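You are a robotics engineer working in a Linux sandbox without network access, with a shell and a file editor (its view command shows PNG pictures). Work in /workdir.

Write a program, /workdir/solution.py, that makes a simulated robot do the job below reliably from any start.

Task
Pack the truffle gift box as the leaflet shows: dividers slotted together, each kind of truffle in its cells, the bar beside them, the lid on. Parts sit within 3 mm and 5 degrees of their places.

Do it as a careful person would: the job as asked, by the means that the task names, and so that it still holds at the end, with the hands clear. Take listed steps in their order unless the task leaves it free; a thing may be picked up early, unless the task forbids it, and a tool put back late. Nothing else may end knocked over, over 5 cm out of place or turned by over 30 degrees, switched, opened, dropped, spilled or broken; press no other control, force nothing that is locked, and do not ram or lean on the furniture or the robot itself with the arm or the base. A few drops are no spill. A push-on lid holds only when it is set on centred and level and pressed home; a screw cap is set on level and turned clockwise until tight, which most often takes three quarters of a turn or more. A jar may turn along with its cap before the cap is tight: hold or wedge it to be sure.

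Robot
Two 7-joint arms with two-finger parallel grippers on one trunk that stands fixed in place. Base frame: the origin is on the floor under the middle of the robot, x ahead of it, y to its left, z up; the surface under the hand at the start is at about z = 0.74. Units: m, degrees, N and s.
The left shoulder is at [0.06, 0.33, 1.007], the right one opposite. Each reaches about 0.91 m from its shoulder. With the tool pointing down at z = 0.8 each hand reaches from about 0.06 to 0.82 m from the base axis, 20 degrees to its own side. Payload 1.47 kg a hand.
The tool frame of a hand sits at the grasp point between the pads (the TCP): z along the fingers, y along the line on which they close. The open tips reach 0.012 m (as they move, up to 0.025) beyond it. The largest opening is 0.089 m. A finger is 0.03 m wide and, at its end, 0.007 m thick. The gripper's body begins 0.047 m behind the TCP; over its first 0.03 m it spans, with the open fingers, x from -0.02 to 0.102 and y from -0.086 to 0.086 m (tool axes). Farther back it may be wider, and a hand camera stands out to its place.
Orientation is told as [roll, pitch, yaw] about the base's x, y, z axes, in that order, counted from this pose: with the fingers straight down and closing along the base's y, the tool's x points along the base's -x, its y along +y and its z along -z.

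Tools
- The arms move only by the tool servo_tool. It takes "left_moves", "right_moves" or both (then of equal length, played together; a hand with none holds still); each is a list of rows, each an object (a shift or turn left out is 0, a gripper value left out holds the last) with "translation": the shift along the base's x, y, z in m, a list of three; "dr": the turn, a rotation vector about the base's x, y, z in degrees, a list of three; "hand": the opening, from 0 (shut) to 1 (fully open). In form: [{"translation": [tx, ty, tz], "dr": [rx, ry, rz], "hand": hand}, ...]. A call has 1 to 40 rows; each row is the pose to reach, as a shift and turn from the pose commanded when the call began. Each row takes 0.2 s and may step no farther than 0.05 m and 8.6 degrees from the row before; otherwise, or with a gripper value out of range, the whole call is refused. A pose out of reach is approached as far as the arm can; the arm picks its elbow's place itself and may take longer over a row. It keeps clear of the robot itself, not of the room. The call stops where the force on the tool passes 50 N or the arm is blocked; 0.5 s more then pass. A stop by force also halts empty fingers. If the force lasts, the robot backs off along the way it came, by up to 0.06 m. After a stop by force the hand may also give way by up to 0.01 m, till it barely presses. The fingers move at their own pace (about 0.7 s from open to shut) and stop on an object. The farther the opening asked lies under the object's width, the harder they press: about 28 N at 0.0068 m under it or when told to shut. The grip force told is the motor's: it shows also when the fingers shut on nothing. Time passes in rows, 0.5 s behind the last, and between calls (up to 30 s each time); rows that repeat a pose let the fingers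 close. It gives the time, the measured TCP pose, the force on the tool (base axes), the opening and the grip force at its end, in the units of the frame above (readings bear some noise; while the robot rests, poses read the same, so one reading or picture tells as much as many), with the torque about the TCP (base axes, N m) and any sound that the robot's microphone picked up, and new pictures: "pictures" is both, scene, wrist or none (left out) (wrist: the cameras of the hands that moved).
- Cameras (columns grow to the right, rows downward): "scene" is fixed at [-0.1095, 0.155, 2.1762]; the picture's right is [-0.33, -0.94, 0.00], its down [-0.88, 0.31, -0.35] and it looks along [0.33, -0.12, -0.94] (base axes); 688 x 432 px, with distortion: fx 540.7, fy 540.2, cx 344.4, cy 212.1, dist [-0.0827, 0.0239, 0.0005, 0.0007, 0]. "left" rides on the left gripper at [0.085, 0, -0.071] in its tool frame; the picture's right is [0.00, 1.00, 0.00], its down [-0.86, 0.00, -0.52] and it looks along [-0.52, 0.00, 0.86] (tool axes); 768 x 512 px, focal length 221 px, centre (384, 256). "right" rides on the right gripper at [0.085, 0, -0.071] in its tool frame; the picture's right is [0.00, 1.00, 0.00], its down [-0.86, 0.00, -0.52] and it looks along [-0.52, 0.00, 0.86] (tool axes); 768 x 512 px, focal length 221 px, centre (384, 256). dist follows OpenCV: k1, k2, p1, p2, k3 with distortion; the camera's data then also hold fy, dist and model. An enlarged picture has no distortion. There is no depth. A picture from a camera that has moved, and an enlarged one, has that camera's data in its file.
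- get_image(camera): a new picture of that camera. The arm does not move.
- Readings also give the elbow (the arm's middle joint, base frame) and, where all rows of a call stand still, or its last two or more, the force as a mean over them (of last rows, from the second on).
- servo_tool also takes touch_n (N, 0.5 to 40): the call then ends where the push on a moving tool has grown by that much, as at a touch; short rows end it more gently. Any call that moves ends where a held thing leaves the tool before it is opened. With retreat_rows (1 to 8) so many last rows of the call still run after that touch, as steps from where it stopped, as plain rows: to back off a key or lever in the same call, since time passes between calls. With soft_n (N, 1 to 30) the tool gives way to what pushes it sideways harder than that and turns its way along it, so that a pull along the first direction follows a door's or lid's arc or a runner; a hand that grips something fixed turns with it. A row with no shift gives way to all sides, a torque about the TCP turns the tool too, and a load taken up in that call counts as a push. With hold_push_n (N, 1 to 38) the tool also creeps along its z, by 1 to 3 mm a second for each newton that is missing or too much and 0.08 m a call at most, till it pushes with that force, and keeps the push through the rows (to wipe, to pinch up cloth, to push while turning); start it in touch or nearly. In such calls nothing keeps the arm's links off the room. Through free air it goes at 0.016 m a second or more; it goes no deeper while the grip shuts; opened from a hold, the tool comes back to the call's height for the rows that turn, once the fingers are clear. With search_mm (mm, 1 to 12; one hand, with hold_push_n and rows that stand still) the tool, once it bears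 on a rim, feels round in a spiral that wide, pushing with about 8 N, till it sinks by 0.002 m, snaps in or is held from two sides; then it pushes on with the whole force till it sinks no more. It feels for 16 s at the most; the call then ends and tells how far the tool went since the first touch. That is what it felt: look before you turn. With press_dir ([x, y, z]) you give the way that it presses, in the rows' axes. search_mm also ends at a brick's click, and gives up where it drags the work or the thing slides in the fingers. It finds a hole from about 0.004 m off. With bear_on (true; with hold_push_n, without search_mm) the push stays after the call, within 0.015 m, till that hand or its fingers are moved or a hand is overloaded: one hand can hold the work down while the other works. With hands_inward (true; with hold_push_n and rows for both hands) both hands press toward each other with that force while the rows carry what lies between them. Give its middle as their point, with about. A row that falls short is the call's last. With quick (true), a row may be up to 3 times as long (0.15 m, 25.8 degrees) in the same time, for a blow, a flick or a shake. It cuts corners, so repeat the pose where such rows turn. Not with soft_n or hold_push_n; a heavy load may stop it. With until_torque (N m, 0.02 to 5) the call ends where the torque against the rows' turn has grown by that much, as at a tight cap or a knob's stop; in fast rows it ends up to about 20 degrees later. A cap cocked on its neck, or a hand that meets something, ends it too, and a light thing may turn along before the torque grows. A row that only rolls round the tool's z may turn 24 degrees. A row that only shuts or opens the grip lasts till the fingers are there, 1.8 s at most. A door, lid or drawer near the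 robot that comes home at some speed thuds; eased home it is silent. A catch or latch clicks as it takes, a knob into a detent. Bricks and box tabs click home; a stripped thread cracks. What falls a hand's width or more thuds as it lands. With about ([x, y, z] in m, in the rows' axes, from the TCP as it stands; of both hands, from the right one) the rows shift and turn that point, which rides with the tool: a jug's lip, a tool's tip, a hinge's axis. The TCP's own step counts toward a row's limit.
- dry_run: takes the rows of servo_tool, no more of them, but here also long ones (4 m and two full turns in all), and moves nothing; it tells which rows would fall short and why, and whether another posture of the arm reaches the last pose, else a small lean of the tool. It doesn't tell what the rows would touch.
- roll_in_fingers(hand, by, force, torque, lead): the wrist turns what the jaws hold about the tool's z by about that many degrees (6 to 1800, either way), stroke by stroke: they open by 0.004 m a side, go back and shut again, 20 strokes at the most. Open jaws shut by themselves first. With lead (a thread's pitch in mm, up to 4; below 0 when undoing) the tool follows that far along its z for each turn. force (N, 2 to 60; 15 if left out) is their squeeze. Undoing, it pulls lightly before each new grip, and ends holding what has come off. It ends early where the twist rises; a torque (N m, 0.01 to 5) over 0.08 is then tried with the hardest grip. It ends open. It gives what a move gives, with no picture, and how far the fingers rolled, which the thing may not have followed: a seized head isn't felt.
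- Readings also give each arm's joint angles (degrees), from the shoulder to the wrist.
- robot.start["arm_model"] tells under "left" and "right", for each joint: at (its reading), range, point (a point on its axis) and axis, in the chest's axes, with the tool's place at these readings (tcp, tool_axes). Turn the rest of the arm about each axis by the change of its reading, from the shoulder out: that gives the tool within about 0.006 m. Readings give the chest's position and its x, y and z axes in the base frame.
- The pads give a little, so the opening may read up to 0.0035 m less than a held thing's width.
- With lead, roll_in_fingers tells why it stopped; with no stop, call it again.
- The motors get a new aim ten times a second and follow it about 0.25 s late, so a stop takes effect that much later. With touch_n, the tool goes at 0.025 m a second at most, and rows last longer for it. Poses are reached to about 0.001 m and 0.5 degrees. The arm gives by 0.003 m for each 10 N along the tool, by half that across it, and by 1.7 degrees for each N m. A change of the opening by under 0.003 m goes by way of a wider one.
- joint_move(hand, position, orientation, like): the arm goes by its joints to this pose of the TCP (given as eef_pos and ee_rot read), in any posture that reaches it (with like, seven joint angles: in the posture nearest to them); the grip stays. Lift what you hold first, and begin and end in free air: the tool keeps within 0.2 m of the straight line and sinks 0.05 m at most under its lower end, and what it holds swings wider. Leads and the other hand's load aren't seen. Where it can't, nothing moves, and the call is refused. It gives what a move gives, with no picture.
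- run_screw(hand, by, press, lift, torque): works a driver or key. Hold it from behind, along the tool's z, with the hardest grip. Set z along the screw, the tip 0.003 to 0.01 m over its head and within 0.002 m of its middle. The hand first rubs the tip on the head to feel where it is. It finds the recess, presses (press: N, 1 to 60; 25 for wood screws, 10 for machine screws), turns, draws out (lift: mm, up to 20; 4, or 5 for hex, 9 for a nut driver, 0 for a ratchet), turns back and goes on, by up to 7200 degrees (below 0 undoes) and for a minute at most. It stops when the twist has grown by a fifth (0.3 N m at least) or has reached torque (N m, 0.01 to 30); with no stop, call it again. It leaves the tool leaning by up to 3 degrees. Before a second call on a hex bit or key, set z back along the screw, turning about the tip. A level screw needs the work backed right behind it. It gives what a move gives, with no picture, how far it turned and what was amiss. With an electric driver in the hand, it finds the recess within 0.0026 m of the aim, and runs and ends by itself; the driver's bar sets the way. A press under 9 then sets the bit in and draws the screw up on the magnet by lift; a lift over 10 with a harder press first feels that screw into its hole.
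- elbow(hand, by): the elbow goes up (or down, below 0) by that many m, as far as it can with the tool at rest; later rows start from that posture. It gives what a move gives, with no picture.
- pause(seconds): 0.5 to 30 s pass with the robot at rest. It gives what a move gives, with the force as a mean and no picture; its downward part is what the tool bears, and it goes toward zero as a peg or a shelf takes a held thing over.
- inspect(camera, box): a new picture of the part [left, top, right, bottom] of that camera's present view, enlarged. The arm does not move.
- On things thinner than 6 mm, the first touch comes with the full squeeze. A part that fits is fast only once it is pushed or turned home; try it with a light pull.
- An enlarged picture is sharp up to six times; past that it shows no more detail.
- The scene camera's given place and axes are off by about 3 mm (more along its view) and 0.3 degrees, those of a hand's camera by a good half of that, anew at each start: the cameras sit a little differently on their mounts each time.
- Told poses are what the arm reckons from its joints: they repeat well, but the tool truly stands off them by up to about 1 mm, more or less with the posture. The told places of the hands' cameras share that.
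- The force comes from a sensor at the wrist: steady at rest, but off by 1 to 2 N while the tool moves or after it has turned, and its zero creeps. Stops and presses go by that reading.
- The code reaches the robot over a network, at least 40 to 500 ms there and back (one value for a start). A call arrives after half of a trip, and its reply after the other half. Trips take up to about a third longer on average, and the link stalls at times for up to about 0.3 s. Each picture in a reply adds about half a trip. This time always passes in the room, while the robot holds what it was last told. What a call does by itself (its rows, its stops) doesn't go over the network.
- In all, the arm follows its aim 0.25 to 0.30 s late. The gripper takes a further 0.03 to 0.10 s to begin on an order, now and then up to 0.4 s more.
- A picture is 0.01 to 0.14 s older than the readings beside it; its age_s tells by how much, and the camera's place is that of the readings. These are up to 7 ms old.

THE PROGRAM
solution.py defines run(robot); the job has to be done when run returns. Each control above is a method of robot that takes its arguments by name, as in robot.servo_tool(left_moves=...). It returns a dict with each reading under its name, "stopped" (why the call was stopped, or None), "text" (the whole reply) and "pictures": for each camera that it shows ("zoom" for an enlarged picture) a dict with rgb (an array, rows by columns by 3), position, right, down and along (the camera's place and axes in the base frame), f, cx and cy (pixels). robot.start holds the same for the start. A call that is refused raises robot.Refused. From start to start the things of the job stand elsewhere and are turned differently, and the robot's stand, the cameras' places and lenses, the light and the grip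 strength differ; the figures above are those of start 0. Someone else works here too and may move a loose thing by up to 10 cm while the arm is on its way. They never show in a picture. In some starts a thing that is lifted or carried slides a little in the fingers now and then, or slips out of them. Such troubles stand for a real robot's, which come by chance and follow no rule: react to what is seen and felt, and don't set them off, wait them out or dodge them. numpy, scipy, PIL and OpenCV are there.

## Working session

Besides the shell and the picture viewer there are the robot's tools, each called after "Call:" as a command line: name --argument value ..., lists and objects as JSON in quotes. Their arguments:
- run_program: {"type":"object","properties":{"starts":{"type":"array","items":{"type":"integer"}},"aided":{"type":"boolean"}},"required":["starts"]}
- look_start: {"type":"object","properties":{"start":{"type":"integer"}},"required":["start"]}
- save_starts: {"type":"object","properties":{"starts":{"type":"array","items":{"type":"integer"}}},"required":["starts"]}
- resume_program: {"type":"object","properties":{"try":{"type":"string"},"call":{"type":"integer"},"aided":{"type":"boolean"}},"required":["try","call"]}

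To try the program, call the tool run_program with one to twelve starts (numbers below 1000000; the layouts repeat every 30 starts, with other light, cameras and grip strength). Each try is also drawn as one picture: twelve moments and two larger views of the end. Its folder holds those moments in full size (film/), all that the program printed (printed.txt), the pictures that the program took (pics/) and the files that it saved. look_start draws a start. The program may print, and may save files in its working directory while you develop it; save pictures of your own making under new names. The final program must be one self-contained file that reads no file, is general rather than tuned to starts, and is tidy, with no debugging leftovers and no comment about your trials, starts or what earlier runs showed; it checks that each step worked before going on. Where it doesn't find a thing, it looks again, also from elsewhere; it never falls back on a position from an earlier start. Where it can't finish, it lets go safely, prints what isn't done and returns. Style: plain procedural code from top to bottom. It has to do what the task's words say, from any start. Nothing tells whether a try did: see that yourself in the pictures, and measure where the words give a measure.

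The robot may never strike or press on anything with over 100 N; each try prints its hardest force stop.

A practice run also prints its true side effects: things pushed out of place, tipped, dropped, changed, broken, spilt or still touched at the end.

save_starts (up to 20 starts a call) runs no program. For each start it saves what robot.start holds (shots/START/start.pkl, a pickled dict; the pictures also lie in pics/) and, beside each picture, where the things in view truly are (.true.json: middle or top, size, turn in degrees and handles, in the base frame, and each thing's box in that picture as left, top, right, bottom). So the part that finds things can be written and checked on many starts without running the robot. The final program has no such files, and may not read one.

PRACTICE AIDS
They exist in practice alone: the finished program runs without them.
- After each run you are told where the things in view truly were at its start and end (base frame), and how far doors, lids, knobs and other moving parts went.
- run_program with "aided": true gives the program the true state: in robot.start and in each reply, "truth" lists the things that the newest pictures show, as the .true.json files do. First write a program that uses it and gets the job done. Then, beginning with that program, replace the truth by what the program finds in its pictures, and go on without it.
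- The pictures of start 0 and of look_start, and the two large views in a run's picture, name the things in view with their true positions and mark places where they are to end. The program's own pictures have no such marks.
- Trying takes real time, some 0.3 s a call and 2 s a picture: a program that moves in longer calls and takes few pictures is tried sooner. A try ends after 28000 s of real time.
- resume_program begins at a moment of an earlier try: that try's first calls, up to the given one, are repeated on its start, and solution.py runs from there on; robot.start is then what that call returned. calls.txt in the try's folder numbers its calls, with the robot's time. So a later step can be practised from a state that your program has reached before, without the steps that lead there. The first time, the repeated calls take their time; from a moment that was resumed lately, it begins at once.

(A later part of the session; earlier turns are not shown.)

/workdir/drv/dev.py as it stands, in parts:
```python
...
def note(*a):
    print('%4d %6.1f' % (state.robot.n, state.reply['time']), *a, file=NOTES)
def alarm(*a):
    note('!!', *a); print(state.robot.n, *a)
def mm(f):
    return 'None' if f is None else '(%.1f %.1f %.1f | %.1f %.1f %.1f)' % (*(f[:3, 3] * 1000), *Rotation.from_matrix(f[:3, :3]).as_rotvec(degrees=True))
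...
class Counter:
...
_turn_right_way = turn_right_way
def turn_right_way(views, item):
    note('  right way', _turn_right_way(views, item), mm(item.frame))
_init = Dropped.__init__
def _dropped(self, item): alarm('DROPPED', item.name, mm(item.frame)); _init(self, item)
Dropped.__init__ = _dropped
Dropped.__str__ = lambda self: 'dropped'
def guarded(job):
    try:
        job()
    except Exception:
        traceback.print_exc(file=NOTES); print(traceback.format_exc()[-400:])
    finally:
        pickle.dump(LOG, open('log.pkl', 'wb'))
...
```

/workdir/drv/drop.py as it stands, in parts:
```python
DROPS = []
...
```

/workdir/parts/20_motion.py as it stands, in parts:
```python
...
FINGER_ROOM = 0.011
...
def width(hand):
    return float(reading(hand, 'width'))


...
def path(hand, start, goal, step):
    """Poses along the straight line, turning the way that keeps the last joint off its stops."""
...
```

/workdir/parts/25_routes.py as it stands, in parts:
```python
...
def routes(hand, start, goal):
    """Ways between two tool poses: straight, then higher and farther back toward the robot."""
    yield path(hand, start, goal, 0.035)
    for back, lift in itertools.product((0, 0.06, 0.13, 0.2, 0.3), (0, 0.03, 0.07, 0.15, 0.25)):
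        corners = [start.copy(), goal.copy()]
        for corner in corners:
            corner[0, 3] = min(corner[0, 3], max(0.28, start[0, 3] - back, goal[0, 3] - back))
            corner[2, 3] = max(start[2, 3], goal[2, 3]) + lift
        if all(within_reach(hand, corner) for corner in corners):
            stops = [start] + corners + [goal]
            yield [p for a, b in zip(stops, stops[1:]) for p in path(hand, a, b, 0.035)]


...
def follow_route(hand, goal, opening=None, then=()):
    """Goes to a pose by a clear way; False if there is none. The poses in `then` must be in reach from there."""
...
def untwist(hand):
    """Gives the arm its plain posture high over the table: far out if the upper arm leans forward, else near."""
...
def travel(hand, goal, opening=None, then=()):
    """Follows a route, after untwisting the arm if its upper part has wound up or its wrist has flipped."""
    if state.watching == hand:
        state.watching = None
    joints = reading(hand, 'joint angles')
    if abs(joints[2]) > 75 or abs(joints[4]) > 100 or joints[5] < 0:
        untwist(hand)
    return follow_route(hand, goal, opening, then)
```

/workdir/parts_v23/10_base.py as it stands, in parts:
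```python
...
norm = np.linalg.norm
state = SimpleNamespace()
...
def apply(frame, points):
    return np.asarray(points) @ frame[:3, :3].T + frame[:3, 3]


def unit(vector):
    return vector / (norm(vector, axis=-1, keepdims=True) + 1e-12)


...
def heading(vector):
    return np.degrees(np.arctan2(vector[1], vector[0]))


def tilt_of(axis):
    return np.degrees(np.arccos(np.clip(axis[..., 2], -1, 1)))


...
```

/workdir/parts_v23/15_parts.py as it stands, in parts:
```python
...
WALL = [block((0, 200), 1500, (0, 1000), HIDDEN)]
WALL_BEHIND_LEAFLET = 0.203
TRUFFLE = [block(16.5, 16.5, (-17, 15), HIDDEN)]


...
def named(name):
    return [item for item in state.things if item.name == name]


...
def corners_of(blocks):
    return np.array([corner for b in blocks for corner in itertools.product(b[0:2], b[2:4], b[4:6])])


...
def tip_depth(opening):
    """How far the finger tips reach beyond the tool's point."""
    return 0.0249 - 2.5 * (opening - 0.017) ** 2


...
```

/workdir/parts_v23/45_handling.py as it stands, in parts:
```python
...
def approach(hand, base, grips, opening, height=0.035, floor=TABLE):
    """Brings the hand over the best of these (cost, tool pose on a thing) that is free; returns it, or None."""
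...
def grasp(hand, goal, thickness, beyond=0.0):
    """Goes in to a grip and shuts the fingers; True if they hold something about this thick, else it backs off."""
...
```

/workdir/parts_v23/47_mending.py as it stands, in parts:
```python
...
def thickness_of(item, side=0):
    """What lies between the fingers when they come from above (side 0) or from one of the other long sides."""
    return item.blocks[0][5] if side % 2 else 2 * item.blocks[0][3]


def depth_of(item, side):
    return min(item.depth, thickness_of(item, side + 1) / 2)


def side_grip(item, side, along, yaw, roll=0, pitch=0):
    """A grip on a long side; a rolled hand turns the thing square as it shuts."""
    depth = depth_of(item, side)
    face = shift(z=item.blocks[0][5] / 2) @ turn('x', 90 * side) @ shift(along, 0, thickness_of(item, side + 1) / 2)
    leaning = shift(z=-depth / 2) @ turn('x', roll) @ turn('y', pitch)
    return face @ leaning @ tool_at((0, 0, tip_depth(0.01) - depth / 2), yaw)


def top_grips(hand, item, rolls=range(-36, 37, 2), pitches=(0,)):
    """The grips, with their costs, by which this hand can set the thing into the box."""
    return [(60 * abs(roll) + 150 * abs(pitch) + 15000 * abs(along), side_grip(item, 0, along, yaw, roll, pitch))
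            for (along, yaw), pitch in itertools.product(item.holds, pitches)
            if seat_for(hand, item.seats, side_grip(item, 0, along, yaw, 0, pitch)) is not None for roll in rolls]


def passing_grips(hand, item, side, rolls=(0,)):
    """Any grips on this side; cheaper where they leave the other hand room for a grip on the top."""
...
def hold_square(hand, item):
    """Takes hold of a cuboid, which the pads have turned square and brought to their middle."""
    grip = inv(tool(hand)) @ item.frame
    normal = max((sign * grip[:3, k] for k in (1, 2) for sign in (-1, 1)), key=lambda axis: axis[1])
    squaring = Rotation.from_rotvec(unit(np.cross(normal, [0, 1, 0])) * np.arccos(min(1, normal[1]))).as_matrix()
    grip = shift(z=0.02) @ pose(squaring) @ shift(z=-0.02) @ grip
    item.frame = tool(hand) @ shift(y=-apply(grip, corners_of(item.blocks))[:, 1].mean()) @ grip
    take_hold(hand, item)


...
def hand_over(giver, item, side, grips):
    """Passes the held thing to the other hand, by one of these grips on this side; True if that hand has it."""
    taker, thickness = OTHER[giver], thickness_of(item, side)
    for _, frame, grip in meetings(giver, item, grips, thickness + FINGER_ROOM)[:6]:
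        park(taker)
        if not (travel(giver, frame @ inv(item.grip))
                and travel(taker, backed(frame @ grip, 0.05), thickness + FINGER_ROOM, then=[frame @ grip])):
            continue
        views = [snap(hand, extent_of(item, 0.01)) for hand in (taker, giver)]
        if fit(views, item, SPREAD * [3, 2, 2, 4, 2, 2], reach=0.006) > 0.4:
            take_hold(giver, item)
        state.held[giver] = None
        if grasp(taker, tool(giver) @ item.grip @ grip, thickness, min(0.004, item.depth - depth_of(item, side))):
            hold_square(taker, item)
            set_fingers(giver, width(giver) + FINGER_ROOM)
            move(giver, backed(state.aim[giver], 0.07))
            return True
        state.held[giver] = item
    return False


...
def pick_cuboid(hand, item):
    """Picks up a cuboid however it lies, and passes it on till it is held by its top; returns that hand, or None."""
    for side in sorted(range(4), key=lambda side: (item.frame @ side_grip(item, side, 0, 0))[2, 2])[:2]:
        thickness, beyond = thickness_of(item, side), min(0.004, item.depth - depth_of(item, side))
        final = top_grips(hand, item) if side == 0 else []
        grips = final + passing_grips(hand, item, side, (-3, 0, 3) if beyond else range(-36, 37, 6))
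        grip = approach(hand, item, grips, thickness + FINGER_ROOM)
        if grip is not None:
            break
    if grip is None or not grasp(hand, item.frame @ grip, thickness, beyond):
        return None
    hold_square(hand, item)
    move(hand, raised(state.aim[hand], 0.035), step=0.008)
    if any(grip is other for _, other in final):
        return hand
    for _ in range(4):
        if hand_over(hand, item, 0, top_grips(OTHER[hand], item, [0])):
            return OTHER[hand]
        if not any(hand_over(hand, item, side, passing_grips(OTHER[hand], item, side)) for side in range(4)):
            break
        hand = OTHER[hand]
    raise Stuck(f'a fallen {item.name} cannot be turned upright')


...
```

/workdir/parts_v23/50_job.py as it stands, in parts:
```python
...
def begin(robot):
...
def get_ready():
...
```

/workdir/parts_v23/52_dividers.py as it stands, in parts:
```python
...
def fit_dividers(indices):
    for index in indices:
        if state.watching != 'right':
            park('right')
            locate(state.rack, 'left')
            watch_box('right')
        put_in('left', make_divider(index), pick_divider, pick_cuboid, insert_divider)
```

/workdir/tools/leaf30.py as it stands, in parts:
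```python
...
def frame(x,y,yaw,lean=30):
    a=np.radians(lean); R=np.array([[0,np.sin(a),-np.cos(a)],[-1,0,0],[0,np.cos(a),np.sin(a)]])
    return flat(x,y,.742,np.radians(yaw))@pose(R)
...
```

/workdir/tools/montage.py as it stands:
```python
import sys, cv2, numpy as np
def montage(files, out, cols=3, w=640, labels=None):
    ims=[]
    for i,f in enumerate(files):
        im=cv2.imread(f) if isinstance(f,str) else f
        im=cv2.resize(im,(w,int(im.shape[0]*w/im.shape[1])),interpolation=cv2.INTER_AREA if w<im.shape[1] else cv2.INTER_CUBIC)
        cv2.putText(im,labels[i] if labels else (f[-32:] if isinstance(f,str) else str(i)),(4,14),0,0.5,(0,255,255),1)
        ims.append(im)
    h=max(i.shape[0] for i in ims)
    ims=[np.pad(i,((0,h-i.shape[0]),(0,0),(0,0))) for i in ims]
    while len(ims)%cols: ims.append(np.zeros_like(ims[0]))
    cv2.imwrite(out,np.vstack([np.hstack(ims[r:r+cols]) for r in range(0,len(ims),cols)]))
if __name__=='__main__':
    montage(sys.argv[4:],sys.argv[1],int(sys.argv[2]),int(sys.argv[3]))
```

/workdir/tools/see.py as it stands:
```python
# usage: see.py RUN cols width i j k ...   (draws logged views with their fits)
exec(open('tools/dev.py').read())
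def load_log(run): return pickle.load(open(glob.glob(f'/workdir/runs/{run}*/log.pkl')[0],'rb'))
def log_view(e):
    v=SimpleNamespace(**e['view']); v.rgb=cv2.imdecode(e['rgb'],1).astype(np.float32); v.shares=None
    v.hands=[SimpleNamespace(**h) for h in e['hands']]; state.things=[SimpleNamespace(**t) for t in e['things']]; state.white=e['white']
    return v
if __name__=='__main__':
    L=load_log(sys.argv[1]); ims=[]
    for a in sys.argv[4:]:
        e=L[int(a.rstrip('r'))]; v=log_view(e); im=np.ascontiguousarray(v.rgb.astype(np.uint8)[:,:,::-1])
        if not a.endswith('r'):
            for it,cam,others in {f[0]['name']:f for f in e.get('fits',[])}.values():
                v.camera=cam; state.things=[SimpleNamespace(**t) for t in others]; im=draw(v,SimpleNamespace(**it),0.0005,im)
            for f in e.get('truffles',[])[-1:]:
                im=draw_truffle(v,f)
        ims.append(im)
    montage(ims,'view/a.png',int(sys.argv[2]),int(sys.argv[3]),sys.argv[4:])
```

View /workdir/view/a.png

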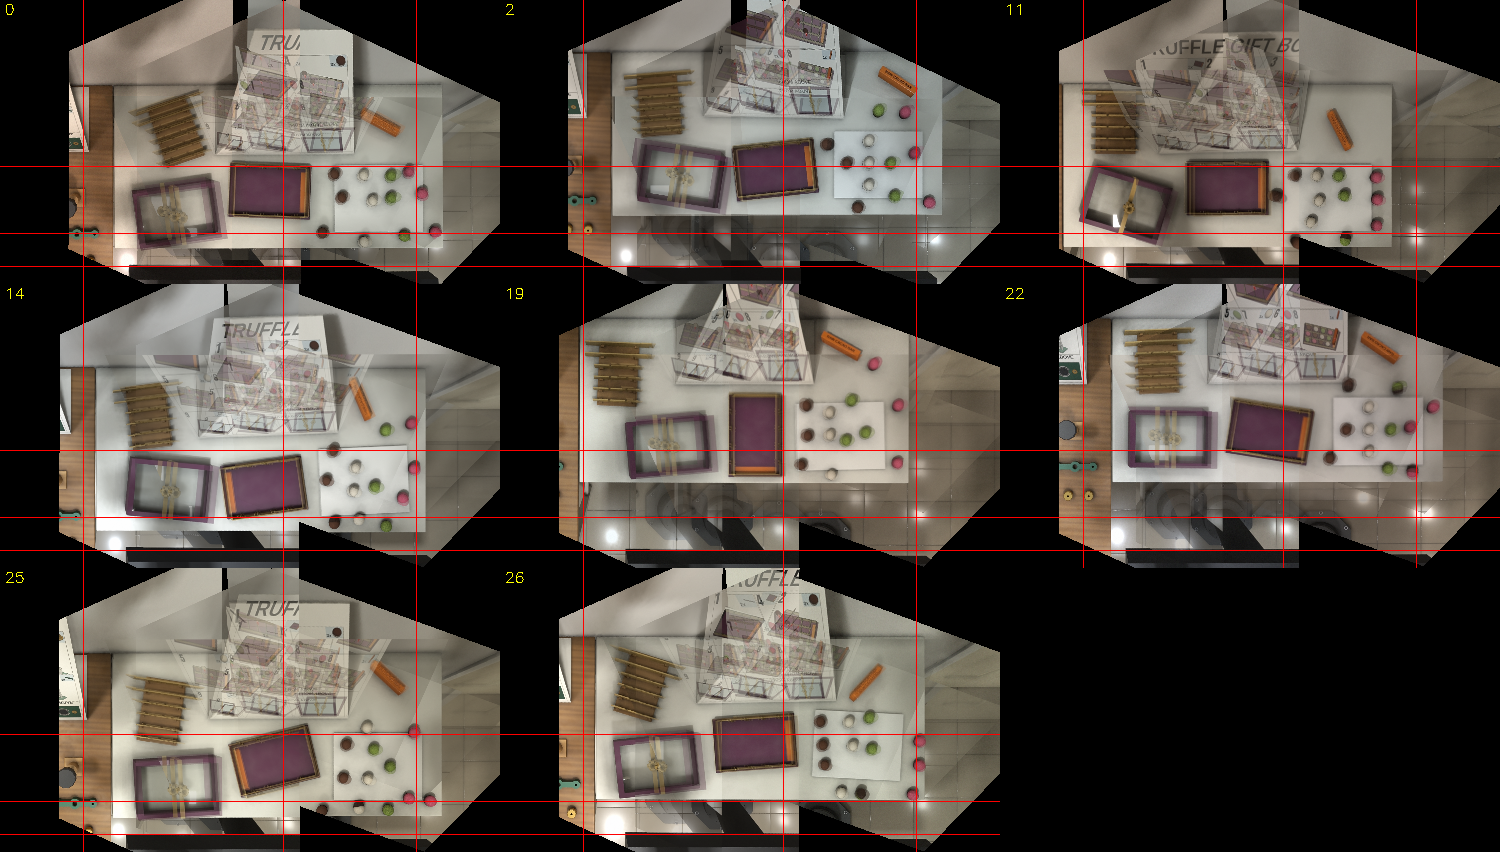

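```bash
cd /workdir && python3 - <<'E'
def sub(f,a,b):
    s=open(f).read(); assert s.count(a)==1,(f,a,s.count(a)); open(f,'w').write(s.replace(a,b))
sub('parts/15_parts.py','WALL_BEHIND_LEAFLET = 0.203\n','WALL_BEHIND_LEAFLET = 0.203\nTABLE_DEPTH = 0.49\n')
sub('parts/25_routes.py','''    """Ways between two tool poses: straight, then higher and farther back toward the robot."""
    yield path(hand, start, goal, 0.035)
    for back, lift in itertools.product((0, 0.06, 0.13, 0.2, 0.3), (0, 0.03, 0.07, 0.15, 0.25)):
        corners = [start.copy(), goal.copy()]
        for corner in corners:
            corner[0, 3] = min(corner[0, 3], max(0.28, start[0, 3] - back, goal[0, 3] - back))
''','''    """Ways between two tool poses: straight, then higher and nearer the robot; a load stays over the table."""
    yield path(hand, start, goal, 0.035)
    nearest = named('wall')[0].frame[0, 3] - TABLE_DEPTH + 0.08 if state.held[hand] else 0.28
    for back, lift in sorted(itertools.product((0, 0.06, 0.13, 0.2, 0.3), (0, 0.03, 0.07, 0.15, 0.25)), key=sum):
        corners = [start.copy(), goal.copy()]
        for corner in corners:
            corner[0, 3] = min(corner[0, 3], max(nearest, start[0, 3] - back, goal[0, 3] - back))
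''')
sub('parts/25_routes.py','''    """Follows a route, after untwisting the arm if its upper part has wound up or its wrist has flipped."""''',
'''    """Follows a route; an arm that has wound up is untwisted first, or with a load only if it finds no way."""''')
sub('parts/25_routes.py','''    if abs(joints[2]) > 75 or abs(joints[4]) > 100 or joints[5] < 0:
        untwist(hand)
''','''    if abs(joints[2]) > 60 or abs(joints[4]) > 100 or joints[5] < 0:
        if state.held[hand] and follow_route(hand, goal, opening, then):
            return True
        untwist(hand)
''')
f='parts/47_mending.py'
sub(f,'''def depth_of(item, side):
    return min(item.depth, thickness_of(item, side + 1) / 2)


def side_grip(item, side, along, yaw, roll=0, pitch=0):
    """A grip on a long side; a rolled hand turns the thing square as it shuts."""
    depth = depth_of(item, side)
    face =''','''def is_flat(item, side):
    return thickness_of(item, side + 1) < item.depth


def feel_of(item, side):
    """How far the fingers go on past a grip on a flat side, unless they touch what the thing lies on."""
    return 0.005 if is_flat(item, side) else 0


def side_grip(item, side, along, yaw, roll=0, pitch=0):
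    """A grip on a long side, with the hand rolled about the thing's length and pitched along it."""
    depth, lower_edge = item.depth, 0
    if is_flat(item, side):
        depth, lower_edge = 0.0008, thickness_of(item, side) / 2 * np.sin(np.radians(abs(roll)))
    face =''')
sub(f,"tip_depth(0.01) - depth / 2), yaw)","tip_depth(0.01) - depth / 2 - lower_edge), yaw)")
sub(f,'''    """Takes hold of a cuboid, which the pads have turned square and brought to their middle."""''','''    """Takes hold of a cuboid, which the pads have centred and turned square, unless it is a card caught askew."""''')
sub(f,'''    squaring = Rotation.from_rotvec(unit(np.cross(normal, [0, 1, 0])) * np.arccos(min(1, normal[1]))).as_matrix()
''','''    askew = np.arccos(min(1, normal[1]))
    caught = is_flat(item, 1) and width(hand) > 0.01 and askew > np.radians(10)
    squaring = Rotation.from_rotvec(unit(np.cross(normal, [0, 1, 0])) * askew * (not caught)).as_matrix()
''')
sub(f,"thickness, min(0.004, item.depth - depth_of(item, side))):","thickness, feel_of(item, side)):")
sub(f,"SPREAD * [3, 2, 2, 4, 2, 2], reach=0.006","SPREAD * [3, 2, 2, 10, 2, 2], reach=0.006")
sub(f,'''    for side in sorted(range(4), key=lambda side: (item.frame @ side_grip(item, side, 0, 0))[2, 2])[:2]:
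        thickness, beyond = thickness_of(item, side), min(0.004, item.depth - depth_of(item, side))
        final = top_grips(hand, item) if side == 0 else []
        grips = final + passing_grips(hand, item, side, (-3, 0, 3) if beyond else range(-36, 37, 6))
        grip = approach(hand, item, grips, thickness + FINGER_ROOM)
        if grip is not None:
            break
    if grip is None or not grasp(hand, item.frame @ grip, thickness, beyond):
''','''    upper = sorted(range(4), key=lambda side: (item.frame @ side_grip(item, side, 0, 0))[2, 2])[:2]
    for room, side in itertools.product((FINGER_ROOM, 0.005), upper):
        final = top_grips(hand, item) if side == 0 else []
        grips = final + passing_grips(hand, item, side, range(-42, 43, 6))
        grip = approach(hand, item, grips, thickness_of(item, side) + room)
        if grip is not None:
            break
    if grip is None or not grasp(hand, item.frame @ grip, thickness_of(item, side), feel_of(item, side)):
''')
sub('drv/dev.py',"    note('  right way', _turn_right_way(views, item), mm(item.frame))","""    note('  right way', _turn_right_way(views, item), mm(item.frame))
    c = apply(item.frame, corners_of(item.blocks)).mean(0)
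    ts = [t for t in state.robot.last.get('truth') or [] if item.name in t['name']]
    if ts:
        t = min(ts, key=lambda t: norm(t['centre'] - c))
        note('    true', np.round(1000 * (c - t['centre']), 1), 'yaw', t['yaw'], 'tilt', t.get('tilt'), '| mine yaw %.0f tilt %.0f' % (heading(item.frame[:3, 0]), tilt_of(item.frame[:3, 2])))""")
E
cat > drv/e10.py <<'E'
def job(robot):
    begin(Counter(robot))
    get_ready()
    chance = np.random.default_rng(int(1e4 * robot.start['left_eef_pos'][0]))
    for i in range(6):
        DROPS[:] = [(chance.choice([chance.uniform(0, 1), chance.uniform(0, 1), 0.05, 1]), *chance.uniform(-0.012, 0.012, 2), chance.uniform(-8, 8))]
        fit_dividers([i])
    print('all six in')
def run(robot): guarded(lambda: job(robot))
E
./build.sh dev drop e10
```

```text
1965 solution.py
```

Call:
run_program --starts '[0,1,3,19]' --aided true

```text
start 0: the program ran to its end; ended at 337 s after 208 calls; force stops 0; side effects: gb short1 is still touched; picture: runs/029_start0/film.png
truly, at the start (base frame, m): gift box middle [0.428, 0.042, 0.753], turned -92.0 degrees; short card divider middle [0.529, 0.298, 0.755], turned -71.0 degrees; short card divider middle [0.56, 0.308, 0.755], turned -71.0 degrees; short card divider middle [0.591, 0.319, 0.755], turned -71.0 degrees; short card divider middle [0.623, 0.329, 0.755], turned -71.0 degrees; long card divider middle [0.654, 0.339, 0.755], turned -71.0 degrees; long card divider middle [0.685, 0.349, 0.755], turned -71.0 degrees; cocoa truffle middle [0.303, -0.117, 0.756], turned 0.0 degrees; cocoa truffle middle [0.407, -0.174, 0.762], turned 47.0 degrees; cocoa truffle middle [0.475, -0.153, 0.762], turned 3.0 degrees; coconut truffle middle [0.276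, -0.238, 0.756], turned -112.0 degrees; coconut truffle middle [0.397, -0.263, 0.762], turned 150.0 degrees; coconut truffle middle [0.47, -0.237, 0.762], turned 22.0 degrees; pistachio truffle middle [0.295, -0.357, 0.76], turned 22.0 degrees; pistachio truffle middle [0.405, -0.317, 0.762], turned -90.0 degrees; pistachio truffle middle [0.469, -0.317, 0.762], turned -90.0 degrees
truly, at the end (base frame, m): gift box middle [0.434, 0.039, 0.753], turned -92.0 degrees; short card divider middle [0.437, 0.105, 0.755], turned 178.0 degrees; short card divider middle [0.434, 0.056, 0.788], turned 178.0 degrees; short card divider middle [0.591, 0.319, 0.755], turned -71.0 degrees; short card divider middle [0.623, 0.329, 0.755], turned -71.0 degrees; long card divider middle [0.654, 0.339, 0.755], turned -71.0 degrees; long card divider middle [0.686, 0.35, 0.755], turned -71.0 degrees; cocoa truffle middle [0.303, -0.117, 0.756], turned 0.0 degrees; cocoa truffle middle [0.407, -0.174, 0.762], turned 47.0 degrees; cocoa truffle middle [0.475, -0.153, 0.762], turned 3.0 degrees; coconut truffle middle [0.276, -0.238, 0.756], turned -112.0 degrees; coconut truffle middle [0.397, -0.263, 0.762], turned 150.0 degrees; coconut truffle middle [0.47, -0.237, 0.762], turned 22.0 degrees; pistachio truffle middle [0.295, -0.357, 0.76], turned 22.0 degrees; pistachio truffle middle [0.405, -0.317, 0.762], turned -90.0 degrees; pistachio truffle middle [0.469, -0.317, 0.762], turned -90.0 degrees
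78 DROPPED divider (479.9 199.6 765.0 | -0.1 -0.5 -176.7)
The divider slipped out of the fingers.
78 > find_fallen left divider j [35, 7, -4, 135, 1, 37, 34]
125 DROPPED divider (551.8 296.2 759.9 | -0.3 0.2 -90.1)
The divider slipped out of the fingers.
125 > find_fallen left divider j [8, 16, -3, 124, 3, 40, 93]

  File "solution.py", line 1281, in put_in
    if holder and insert(holder, item):
                  ~~~~~~^^^^^^^^^^^^^^
  File "solution.py", line 1952, in outer
    return inner(hand, item)
  File "solution.py", line 1876, in outer
    return inner(*a, **k)
  File "solution.py", line 1412, in insert_divider
    raise Stuck('a divider does not go in')
<run_path>.Stuck: a divider does not go in

start 1: the program ran to its end; ended at 676 s after 396 calls; force stops 0; side effects: none; picture: runs/029_start1/film.png
truly, at the start (base frame, m): gift box middle [0.511, 0.088, 0.753], turned -104.0 degrees; short card divider middle [0.621, 0.432, 0.755], turned -98.0 degrees; short card divider middle [0.653, 0.427, 0.755], turned -98.0 degrees; short card divider middle [0.686, 0.422, 0.755], turned -98.0 degrees; short card divider middle [0.719, 0.418, 0.755], turned -98.0 degrees; long card divider middle [0.751, 0.412, 0.755], turned -98.0 degrees; long card divider middle [0.784, 0.408, 0.755], turned -98.0 degrees; cocoa truffle middle [0.439, -0.106, 0.762], turned 143.0 degrees; cocoa truffle middle [0.505, -0.108, 0.762], turned 171.0 degrees; cocoa truffle middle [0.597, -0.111, 0.762], turned -72.0 degrees; coconut truffle middle [0.457, -0.212, 0.762], turned 78.0 degrees; coconut truffle middle [0.51, -0.2, 0.762], turned -89.0 degrees; coconut truffle middle [0.604, -0.217, 0.762], turned -8.0 degrees; pistachio truffle middle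 [0.437, -0.296, 0.762], turned 30.0 degrees; pistachio truffle middle [0.498, -0.267, 0.762], turned -148.0 degrees; pistachio truffle middle [0.61, -0.277, 0.762], turned -38.0 degrees
truly, at the end (base frame, m): gift box middle [0.513, 0.088, 0.753], turned -101.0 degrees; short card divider middle [0.527, 0.153, 0.755], turned 169.0 degrees; short card divider middle [0.517, 0.105, 0.755], turned -11.0 degrees; short card divider middle [0.507, 0.057, 0.755], turned -11.0 degrees; short card divider middle [0.497, 0.009, 0.755], turned 169.0 degrees; long card divider middle [0.54, 0.095, 0.755], turned -101.0 degrees; long card divider middle [0.492, 0.105, 0.755], turned -101.0 degrees; cocoa truffle middle [0.439, -0.106, 0.762], turned 143.0 degrees; cocoa truffle middle [0.505, -0.108, 0.762], turned 171.0 degrees; cocoa truffle middle [0.597, -0.111, 0.762], turned -72.0 degrees; coconut truffle middle [0.457, -0.212, 0.762], turned 78.0 degrees; coconut truffle middle [0.51, -0.2, 0.762], turned -89.0 degrees; coconut truffle middle [0.604, -0.217, 0.762], turned -8.0 degrees; pistachio truffle middle [0.437, -0.296, 0.762], turned 30.0 degrees; pistachio truffle middle [0.498, -0.267, 0.762], turned -148.0 degrees; pistachio truffle middle [0.61, -0.277, 0.762], turned -38.0 degrees
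75 DROPPED divider (568.5 293.7 765.0 | 0.2 0.1 164.6)
The divider slipped out of the fingers.
75 > find_fallen left divider j [27, 16, -6, 123, 3, 41, 4]
122 DROPPED divider (632.3 390.3 760.8 | 0.1 0.1 -115.1)
The divider slipped out of the fingers.
122 > find_fallen left divider j [12, 28, -16, 108, 10, 46, 56]
169 DROPPED divider (678.1 416.3 760.6 | -0.1 -0.0 -104.3)
The divider slipped out of the fingers.
169 > find_fallen left divider j [27, 49, -47, 88, 40, 62, 45]
219 DROPPED divider (603.4 210.3 765.0 | 0.4 -0.6 173.0)
The divider slipped out of the fingers.
219 > find_fallen left divider j [36, 24, 1, 110, -1, 46, 31]
286 DROPPED divider (750.2 405.2 758.7 | 0.0 0.0 -105.8)
The divider slipped out of the fingers.
286 > find_fallen left divider j [0, 61, -18, 51, 18, 71, 59]
309 > hand_over left divider 0 [2]
359 DROPPED divider (670.7 283.4 763.0 | 1.0 -1.1 -103.9)
The divider slipped out of the fingers.
359 > find_fallen left divider j [-6, 22, 24, 117, -14, 42, 102]
all six in

start 3: the program ran to its end; ended at 644 s after 417 calls; force stops 0; side effects: none; picture: runs/029_start3/film.png
truly, at the start (base frame, m): gift box middle [0.401, 0.095, 0.753], turned 3.0 degrees; short card divider middle [0.502, 0.406, 0.755], turned -89.0 degrees; short card divider middle [0.535, 0.406, 0.755], turned -89.0 degrees; short card divider middle [0.568, 0.407, 0.755], turned -89.0 degrees; short card divider middle [0.601, 0.408, 0.755], turned -89.0 degrees; long card divider middle [0.634, 0.408, 0.755], turned -89.0 degrees; long card divider middle [0.667, 0.409, 0.755], turned -89.0 degrees; cocoa truffle middle [0.34, -0.029, 0.756], turned -166.0 degrees; cocoa truffle middle [0.412, -0.104, 0.762], turned -175.0 degrees; cocoa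 truffle middle [0.469, -0.139, 0.762], turned -90.0 degrees; coconut truffle middle [0.348, -0.159, 0.762], turned -176.0 degrees; coconut truffle middle [0.405, -0.203, 0.762], turned -90.0 degrees; coconut truffle middle [0.469, -0.203, 0.762], turned -90.0 degrees; pistachio truffle middle [0.283, -0.312, 0.756], turned -50.0 degrees; pistachio truffle middle [0.364, -0.259, 0.762], turned 47.0 degrees; pistachio truffle middle [0.485, -0.272, 0.762], turned 100.0 degrees
truly, at the end (base frame, m): gift box middle [0.402, 0.095, 0.753], turned 3.0 degrees; short card divider middle [0.335, 0.092, 0.755], turned -87.0 degrees; short card divider middle [0.384, 0.095, 0.755], turned -87.0 degrees; short card divider middle [0.433, 0.098, 0.755], turned -87.0 degrees; short card divider middle [0.482, 0.1, 0.755], turned -87.0 degrees; long card divider middle [0.388, 0.119, 0.755], turned 3.0 degrees; long card divider middle [0.391, 0.071, 0.755], turned 3.0 degrees; cocoa truffle middle [0.34, -0.029, 0.756], turned -166.0 degrees; cocoa truffle middle [0.412, -0.104, 0.762], turned -175.0 degrees; cocoa truffle middle [0.469, -0.139, 0.762], turned -90.0 degrees; coconut truffle middle [0.348, -0.159, 0.762], turned -176.0 degrees; coconut truffle middle [0.405, -0.203, 0.762], turned -90.0 degrees; coconut truffle middle [0.469, -0.203, 0.762], turned -90.0 degrees; pistachio truffle middle [0.283, -0.312, 0.756], turned -50.0 degrees; pistachio truffle middle [0.364, -0.259, 0.762], turned 47.0 degrees; pistachio truffle middle [0.485, -0.272, 0.762], turned 100.0 degrees
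78 DROPPED divider (494.5 397.7 761.0 | 0.1 -0.1 -89.7)
The divider slipped out of the fingers.
78 > find_fallen left divider j [-8, 8, 0, 137, 0, 36, 82]
128 DROPPED divider (461.7 255.4 765.4 | -0.3 0.2 -92.0)
The divider slipped out of the fingers.
128 > find_fallen left divider j [17, 2, 18, 143, -1, 36, -57]
175 DROPPED divider (523.1 294.6 764.2 | -0.1 -0.1 -91.2)
The divider slipped out of the fingers.
175 > find_fallen left divider j [2, 9, 17, 134, -4, 38, -68]
222 DROPPED divider (536.8 251.8 765.2 | 0.2 0.0 -89.4)
The divider slipped out of the fingers.
222 > find_fallen left divider j [12, 14, 18, 126, -7, 40, -54]
269 DROPPED divider (548.4 303.7 766.4 | 0.1 0.1 -20.3)
The divider slipped out of the fingers.
269 > find_fallen left divider j [13, 8, 5, 133, -1, 39, -1]
292 > hand_over left divider 0 [2]
343 DROPPED divider (639.2 392.9 759.6 | -0.2 0.6 -119.1)
The divider slipped out of the fingers.
343 > find_fallen left divider j [-26, 32, 22, 103, -15, 49, 64]
367 DROPPED divider (610.5 375.8 770.7 | -0.3 1.8 -118.2)
The divider slipped out of the fingers.
367 > find_fallen left divider j [-46, 36, 50, 107, -36, 54, -97]
391 > hand_over left divider 0 [2]
all six in

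start 19: the program ran to its end; ended at 430 s after 252 calls; force stops 0; side effects: gb short1 is still touched; picture: runs/029_start19/film.png
truly, at the start (base frame, m): gift box middle [0.546, 0.081, 0.753], turned 180.0 degrees; short card divider middle [0.647, 0.498, 0.755], turned -92.0 degrees; short card divider middle [0.68, 0.497, 0.755], turned -92.0 degrees; short card divider middle [0.713, 0.495, 0.755], turned -92.0 degrees; short card divider middle [0.746, 0.494, 0.755], turned -92.0 degrees; long card divider middle [0.779, 0.492, 0.755], turned -92.0 degrees; long card divider middle [0.812, 0.49, 0.755], turned -92.0 degrees; cocoa truffle middle [0.457, -0.058, 0.762], turned -64.0 degrees; cocoa truffle middle [0.542, -0.077, 0.762], turned -89.0 degrees; cocoa truffle middle [0.629, -0.073, 0.762], turned -129.0 degrees; coconut truffle middle [0.429, -0.146, 0.756], turned 143.0 degrees; coconut truffle middle [0.544, -0.141, 0.762], turned -89.0 degrees; coconut truffle middle [0.608, -0.139, 0.762], turned -89.0 degrees; pistachio truffle middle [0.529, -0.188, 0.762], turned 5.0 degrees; pistachio truffle middle [0.551, -0.245, 0.762], turned -6.0 degrees; pistachio truffle middle [0.644, -0.203, 0.762], turned -9.0 degrees
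truly, at the end (base frame, m): gift box middle [0.547, 0.081, 0.753], turned 180.0 degrees; short card divider middle [0.614, 0.08, 0.755], turned -90.0 degrees; short card divider middle [0.563, 0.073, 0.782], turned -91.0 degrees; short card divider middle [0.713, 0.495, 0.755], turned -92.0 degrees; short card divider middle [0.746, 0.494, 0.755], turned -92.0 degrees; long card divider middle [0.779, 0.492, 0.755], turned -93.0 degrees; long card divider middle [0.812, 0.49, 0.755], turned -93.0 degrees; cocoa truffle middle [0.457, -0.058, 0.762], turned -64.0 degrees; cocoa truffle middle [0.542, -0.077, 0.762], turned -89.0 degrees; cocoa truffle middle [0.629, -0.073, 0.762], turned -129.0 degrees; coconut truffle middle [0.429, -0.146, 0.756], turned 143.0 degrees; coconut truffle middle [0.544, -0.141, 0.762], turned -89.0 degrees; coconut truffle middle [0.608, -0.139, 0.762], turned -89.0 degrees; pistachio truffle middle [0.529, -0.188, 0.762], turned 5.0 degrees; pistachio truffle middle [0.551, -0.245, 0.762], turned -6.0 degrees; pistachio truffle middle [0.644, -0.203, 0.762], turned -9.0 degrees
75 DROPPED divider (630.1 295.1 764.8 | -0.1 0.1 -96.2)
The divider slipped out of the fingers.
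75 > find_fallen left divider j [37, 36, -17, 93, 13, 53, 99]
122 DROPPED divider (680.7 483.5 759.6 | 0.2 -0.3 -88.8)
The divider slipped out of the fingers.
122 > find_fallen left divider j [9, 46, -31, 82, 26, 58, -116]
142 > find_fallen left divider j [-8, 49, -18, 56, 14, 77, -96]
157 > find_fallen left divider j [-14, 41, 12, 73, -8, 67, 45]
178 > hand_over left divider 0 [2]

  File "solution.py", line 1281, in put_in
    if holder and insert(holder, item):
                  ~~~~~~^^^^^^^^^^^^^^
  File "solution.py", line 1952, in outer
    return inner(hand, item)
  File "solution.py", line 1876, in outer
    return inner(*a, **k)
  File "solution.py", line 1412, in insert_divider
    raise Stuck('a divider does not go in')
<run_path>.Stuck: a divider does not go in
```

```bash
cd /workdir && sed -i "s/    note('!!', \*a); print(state.robot.n, \*a)/    note('!!', *a)/; s/print(traceback.format_exc()\[-400:\])/print(traceback.format_exc()[-120:])/" drv/dev.py && awk '$1>=125' runs/029_start0/notes.txt | cut -c1-170 | head -42; echo; awk '$1>=122' runs/029_start19/notes.txt | cut -c1-170 | head -62
```

```text
 125  217.6     set_fingers -> 0.0227 F [-0.1  0.  -0.2] w 0.0227 0.0
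 125  217.6 LET FALL at (543.2 284.9 775.3 | -0.3 0.2 -90.1)
 125  217.6 !! DROPPED divider (551.8 296.2 759.9 | -0.3 0.2 -90.1)
 125  217.6 !! > find_fallen left divider j [8, 16, -3, 124, 3, 40, 93]
 133  233.5   colour divider [31, 32] 1.53 (545.3 282.1 771.1 | -124.4 -124.8 4.6)
 142  244.4   colour divider [33, 34, 35] 2.52 (543.5 286.5 752.7 | -0.7 -0.6 90.0)
 142  244.4   right way [1.654 1.047 1.047 1.654] (543.5 286.5 752.7 | -0.7 -0.6 90.0)
 142  244.4     true [-0.6  0.5 -0.3] yaw -90.0 tilt 0 | mine yaw 90 tilt 1
 142  244.4 > pick_cuboid left divider
 144  249.5     approach -> (0.0 0.0 34.8 | 0.0 180.0 0.0)
 146  252.8     lower -> 0.0007 F [0.  0.1 0.2] w 0.014 0.1
 147  254.2     set_fingers -> 0.0028 F [0.2 0.2 0.1] w 0.0028 25.3
 147  254.2     grasp -> True
 148  256.1 > insert_divider left divider
 155  268.6   fit box [37, 38] 0.85 (0.2 0.8 -0.3 | -0.0 0.0 0.0)
 155  268.6   fit divider [37, 38] 0.96 (-0.6 -0.3 0.9 | 0.2 1.1 0.2)
 155  268.6   fit divider [37] 1.00 (-0.0 -0.0 0.0 | -0.0 0.0 -0.0)
 157  272.6   STOP stopped in row 3 (left hand): the force on the tool changed 
 157  274.1     lower -> 0.0211 F [0.2 0.  0.7] w 0.0028 24.6
 162  277.0   fit box [39, 40] 0.86 (0.1 0.3 0.0 | -0.0 -0.0 -0.0)
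 162  277.0   fit divider [39, 40] 0.98 (-0.5 -0.2 0.7 | 0.1 0.5 0.0)
 162  277.0   fit divider [39] 1.00 (0.0 -0.0 0.0 | -0.0 0.0 -0.0)
 164  281.1   STOP stopped in row 3 (left hand): the force on the tool changed 
 164  282.4     lower -> 0.0209 F [-0.1  0.2  0.8] w 0.0028 24.4
 169  285.4   fit box [41, 42] 0.84 (0.1 0.8 0.1 | 0.0 0.0 -0.0)
 169  285.4   fit divider [41, 42] 0.96 (-0.4 0.1 0.5 | -0.2 0.6 -0.0)
 169  285.4   fit divider [41] 1.00 (0.0 0.0 0.0 | -0.0 0.0 0.0)
 171  289.4   STOP stopped in row 4 (left hand): the force on the tool changed 
 171  290.9     lower -> 0.0210 F [-0.2  0.1  0.6] w 0.0028 24.7
 176  293.9   fit box [43, 44] 0.83 (0.6 1.1 -0.1 | -0.0 0.0 0.2)
 176  293.9   fit divider [43, 44] 0.98 (0.1 0.1 0.3 | -0.1 0.1 -0.0)
 176  293.9   fit divider [43] 1.00 (0.0 0.0 0.0 | -0.0 -0.0 0.0)
 178  297.7   STOP stopped in row 3 (left hand): the force on the tool changed 
 178  299.1     lower -> 0.0204 F [-0.2 -0.3  0. ] w 0.0028 25.3
 183  302.1   fit box [45, 46] 0.84 (0.9 1.2 0.3 | 0.0 -0.0 0.2)
 183  302.1   fit divider [45, 46] 1.00 (0.1 -0.1 0.4 | 0.1 -0.0 0.0)
 183  302.1   fit divider [45] 1.00 (0.0 -0.0 0.0 | -0.0 -0.0 -0.0)
 185  305.9   STOP stopped in row 3 (left hand): the force on the tool changed 
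 185  307.4     lower -> 0.0210 F [-0.4  0.1  0.4] w 0.0028 25.1
 190  310.3   fit box [47, 48] 0.86 (-0.2 0.7 -0.3 | -0.0 0.0 -0.1)
 190  310.3   fit divider [47, 48] 0.96 (0.1 0.0 -0.0 | -0.0 -0.3 -0.0)
 190  310.3   fit divider [47] 1.00 (-0.0 -0.0 -0.0 | -0.0 -0.0 -0.0)

 122  219.9     set_fingers -> 0.0227 F [0. 0. 0.] w 0.0227 0.1
 122  219.9 LET FALL at (681.0 470.3 774.6 | 0.2 -0.3 -88.8)
 122  219.9 !! DROPPED divider (680.7 483.5 759.6 | 0.2 -0.3 -88.8)
 122  219.9 !! > find_fallen left divider j [9, 46, -31, 82, 26, 58, -116]
 130  242.3     take_posture -> True [-13.  14.  -3.  74.   1.  92.  74.]
 133  247.0   colour divider [31, 32] 1.68 (687.6 471.4 745.5 | -71.8 70.5 -63.9)
 142  259.5   colour divider [33, 34, 35] 2.74 (682.7 471.5 752.7 | 66.7 69.2 71.1)
 142  259.5   right way [3.6368 0.366  0.366  3.6368] (682.7 471.5 752.7 | 66.7 69.2 71.1)
 142  259.5     true [-0.3  0.8 -1. ] yaw -88.0 tilt 90 | mine yaw 92 tilt 88
 142  259.5 > pick_cuboid left divider
 142  259.5     approach -> None
 142  259.5     approach -> None
 142  259.5     approach -> None
 142  259.5     approach -> None
 142  259.5 !! > find_fallen left divider j [-8, 49, -18, 56, 14, 77, -96]
 148  269.4   colour divider [36, 37] 1.80 (704.2 470.8 749.2 | 66.1 -66.2 -69.3)
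 157  285.3   colour divider [38, 39, 40] 2.75 (682.5 471.8 754.3 | 68.6 71.3 70.0)
 157  285.3   right way [3.5912 0.3681 0.3681 3.5912] (682.5 471.8 754.3 | 68.6 71.3 70.0)
 157  285.3     true [-0.5  1.2  0.2] yaw -88.0 tilt 90 | mine yaw 92 tilt 91
 157  285.3 > pick_cuboid left divider
 157  285.3     approach -> None
 157  285.3     approach -> None
 157  285.3     approach -> None
 157  285.3     approach -> None
 157  285.3 !! > find_fallen left divider j [-14, 41, 12, 73, -8, 67, 45]
 163  302.3   colour divider [41, 42] 1.69 (704.4 471.2 748.6 | 67.5 -63.2 -70.5)
 172  314.6   colour divider [43, 44, 45] 2.75 (682.8 469.6 753.2 | -72.8 70.8 -66.2)
 172  314.6   right way [3.7168 0.3782 0.3782 3.7168] (682.8 469.6 753.2 | 71.3 73.3 68.7)
 172  314.6     true [-0.2 -1.1 -1.4] yaw -88.0 tilt 90 | mine yaw 92 tilt 94
 172  314.6 > pick_cuboid left divider
 174  319.5     approach -> (-63.0 25.5 10.0 | -0.0 127.3 -127.3)
 176  323.4     lower -> -0.0049 F [-0.2  0.1  0. ] w 0.0308 0.2
 177  324.9     set_fingers -> 0.0199 F [-0.1  0.1  0.3] w 0.0199 28.1
 177  324.9     grasp -> True
 178  326.9 !! > hand_over left divider 0 [2]
 184  337.3   fit divider [46, 47] 0.97 (1.7 -0.5 -0.0 | -3.5 0.1 -0.2)
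 186  342.2     lower -> 0.0001 F [0.  0.  0.2] w 0.0137 0.1
 187  343.6     set_fingers -> 0.0028 F [-0.1  1.   1.2] w 0.0028 24.9
 187  343.6     grasp -> True
 188  345.1     set_fingers -> 0.0308 F [ 0.6 -0.3  0.2] w 0.0308 0.1
 189  347.2     hand_over -> True
 189  347.2 > insert_divider right divider
 193  362.8     take_posture -> True [-13.  14.  -2.  74.   1.  92.  75.]
 200  370.4   fit box [49, 50] 0.88 (-0.5 -0.0 0.6 | -0.3 0.1 0.0)
 200  370.4   fit divider [49, 50] 1.00 (-0.2 -0.7 0.7 | 0.6 0.1 -0.3)
 200  370.4   fit divider [49] 1.00 (0.1 -0.1 0.0 | 0.0 -0.0 0.1)
 202  375.3     lower -> 0.0291 F [-0.4 -0.2 -0.2] w 0.0028 25.0
 207  378.0   fit box [51, 52] 0.88 (-0.0 -0.0 0.0 | -0.0 0.0 0.0)
 207  378.0   fit divider [51, 52] 0.99 (-0.2 -0.1 0.0 | 0.1 0.0 0.0)
 207  378.0   fit divider [51] 1.00 (0.0 -0.0 0.0 | -0.0 -0.0 0.0)
 209  383.1     lower -> 0.0258 F [-0.1 -0.4 -0.1] w 0.0028 24.7
 214  385.8   fit box [53, 54] 0.89 (0.2 0.1 -0.1 | -0.0 -0.0 -0.0)
 214  385.8   fit divider [53, 54] 1.00 (0.2 0.2 -0.3 | -0.2 -0.0 0.1)
 214  385.8   fit divider [53] 1.00 (0.1 0.0 0.0 | -0.0 -0.0 0.0)
 216  390.6     lower -> 0.0289 F [-0.2  0.1  0.1] w 0.0028 25.0
 221  393.3   fit box [55, 56] 0.89 (0.0 -0.2 -0.1 | -0.0 -0.0 0.0)
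 221  393.3   fit divider [55, 56] 1.00 (-0.0 0.1 -0.2 | -0.1 -0.1 -0.0)
 221  393.3   fit divider [55] 1.00 (0.1 -0.0 0.0 | -0.0 -0.0 0.0)
 223  398.1     lower -> 0.0281 F [ 0.  -0.3  0.1] w 0.0028 25.2
 228  400.8   fit box [57, 58] 0.88 (-0.0 0.0 0.4 | 0.0 0.0 -0.0)
 228  400.8   fit divider [57, 58] 1.00 (0.0 -0.1 0.5 | 0.1 0.0 -0.1)
 228  400.8   fit divider [57] 1.00 (0.1 -0.0 0.0 | 0.0 -0.0 0.0)
```

```bash
cd /workdir && python3 tools/see.py 029_start0 2 750 37 38 37r 38r
```

```text
(no output)
```

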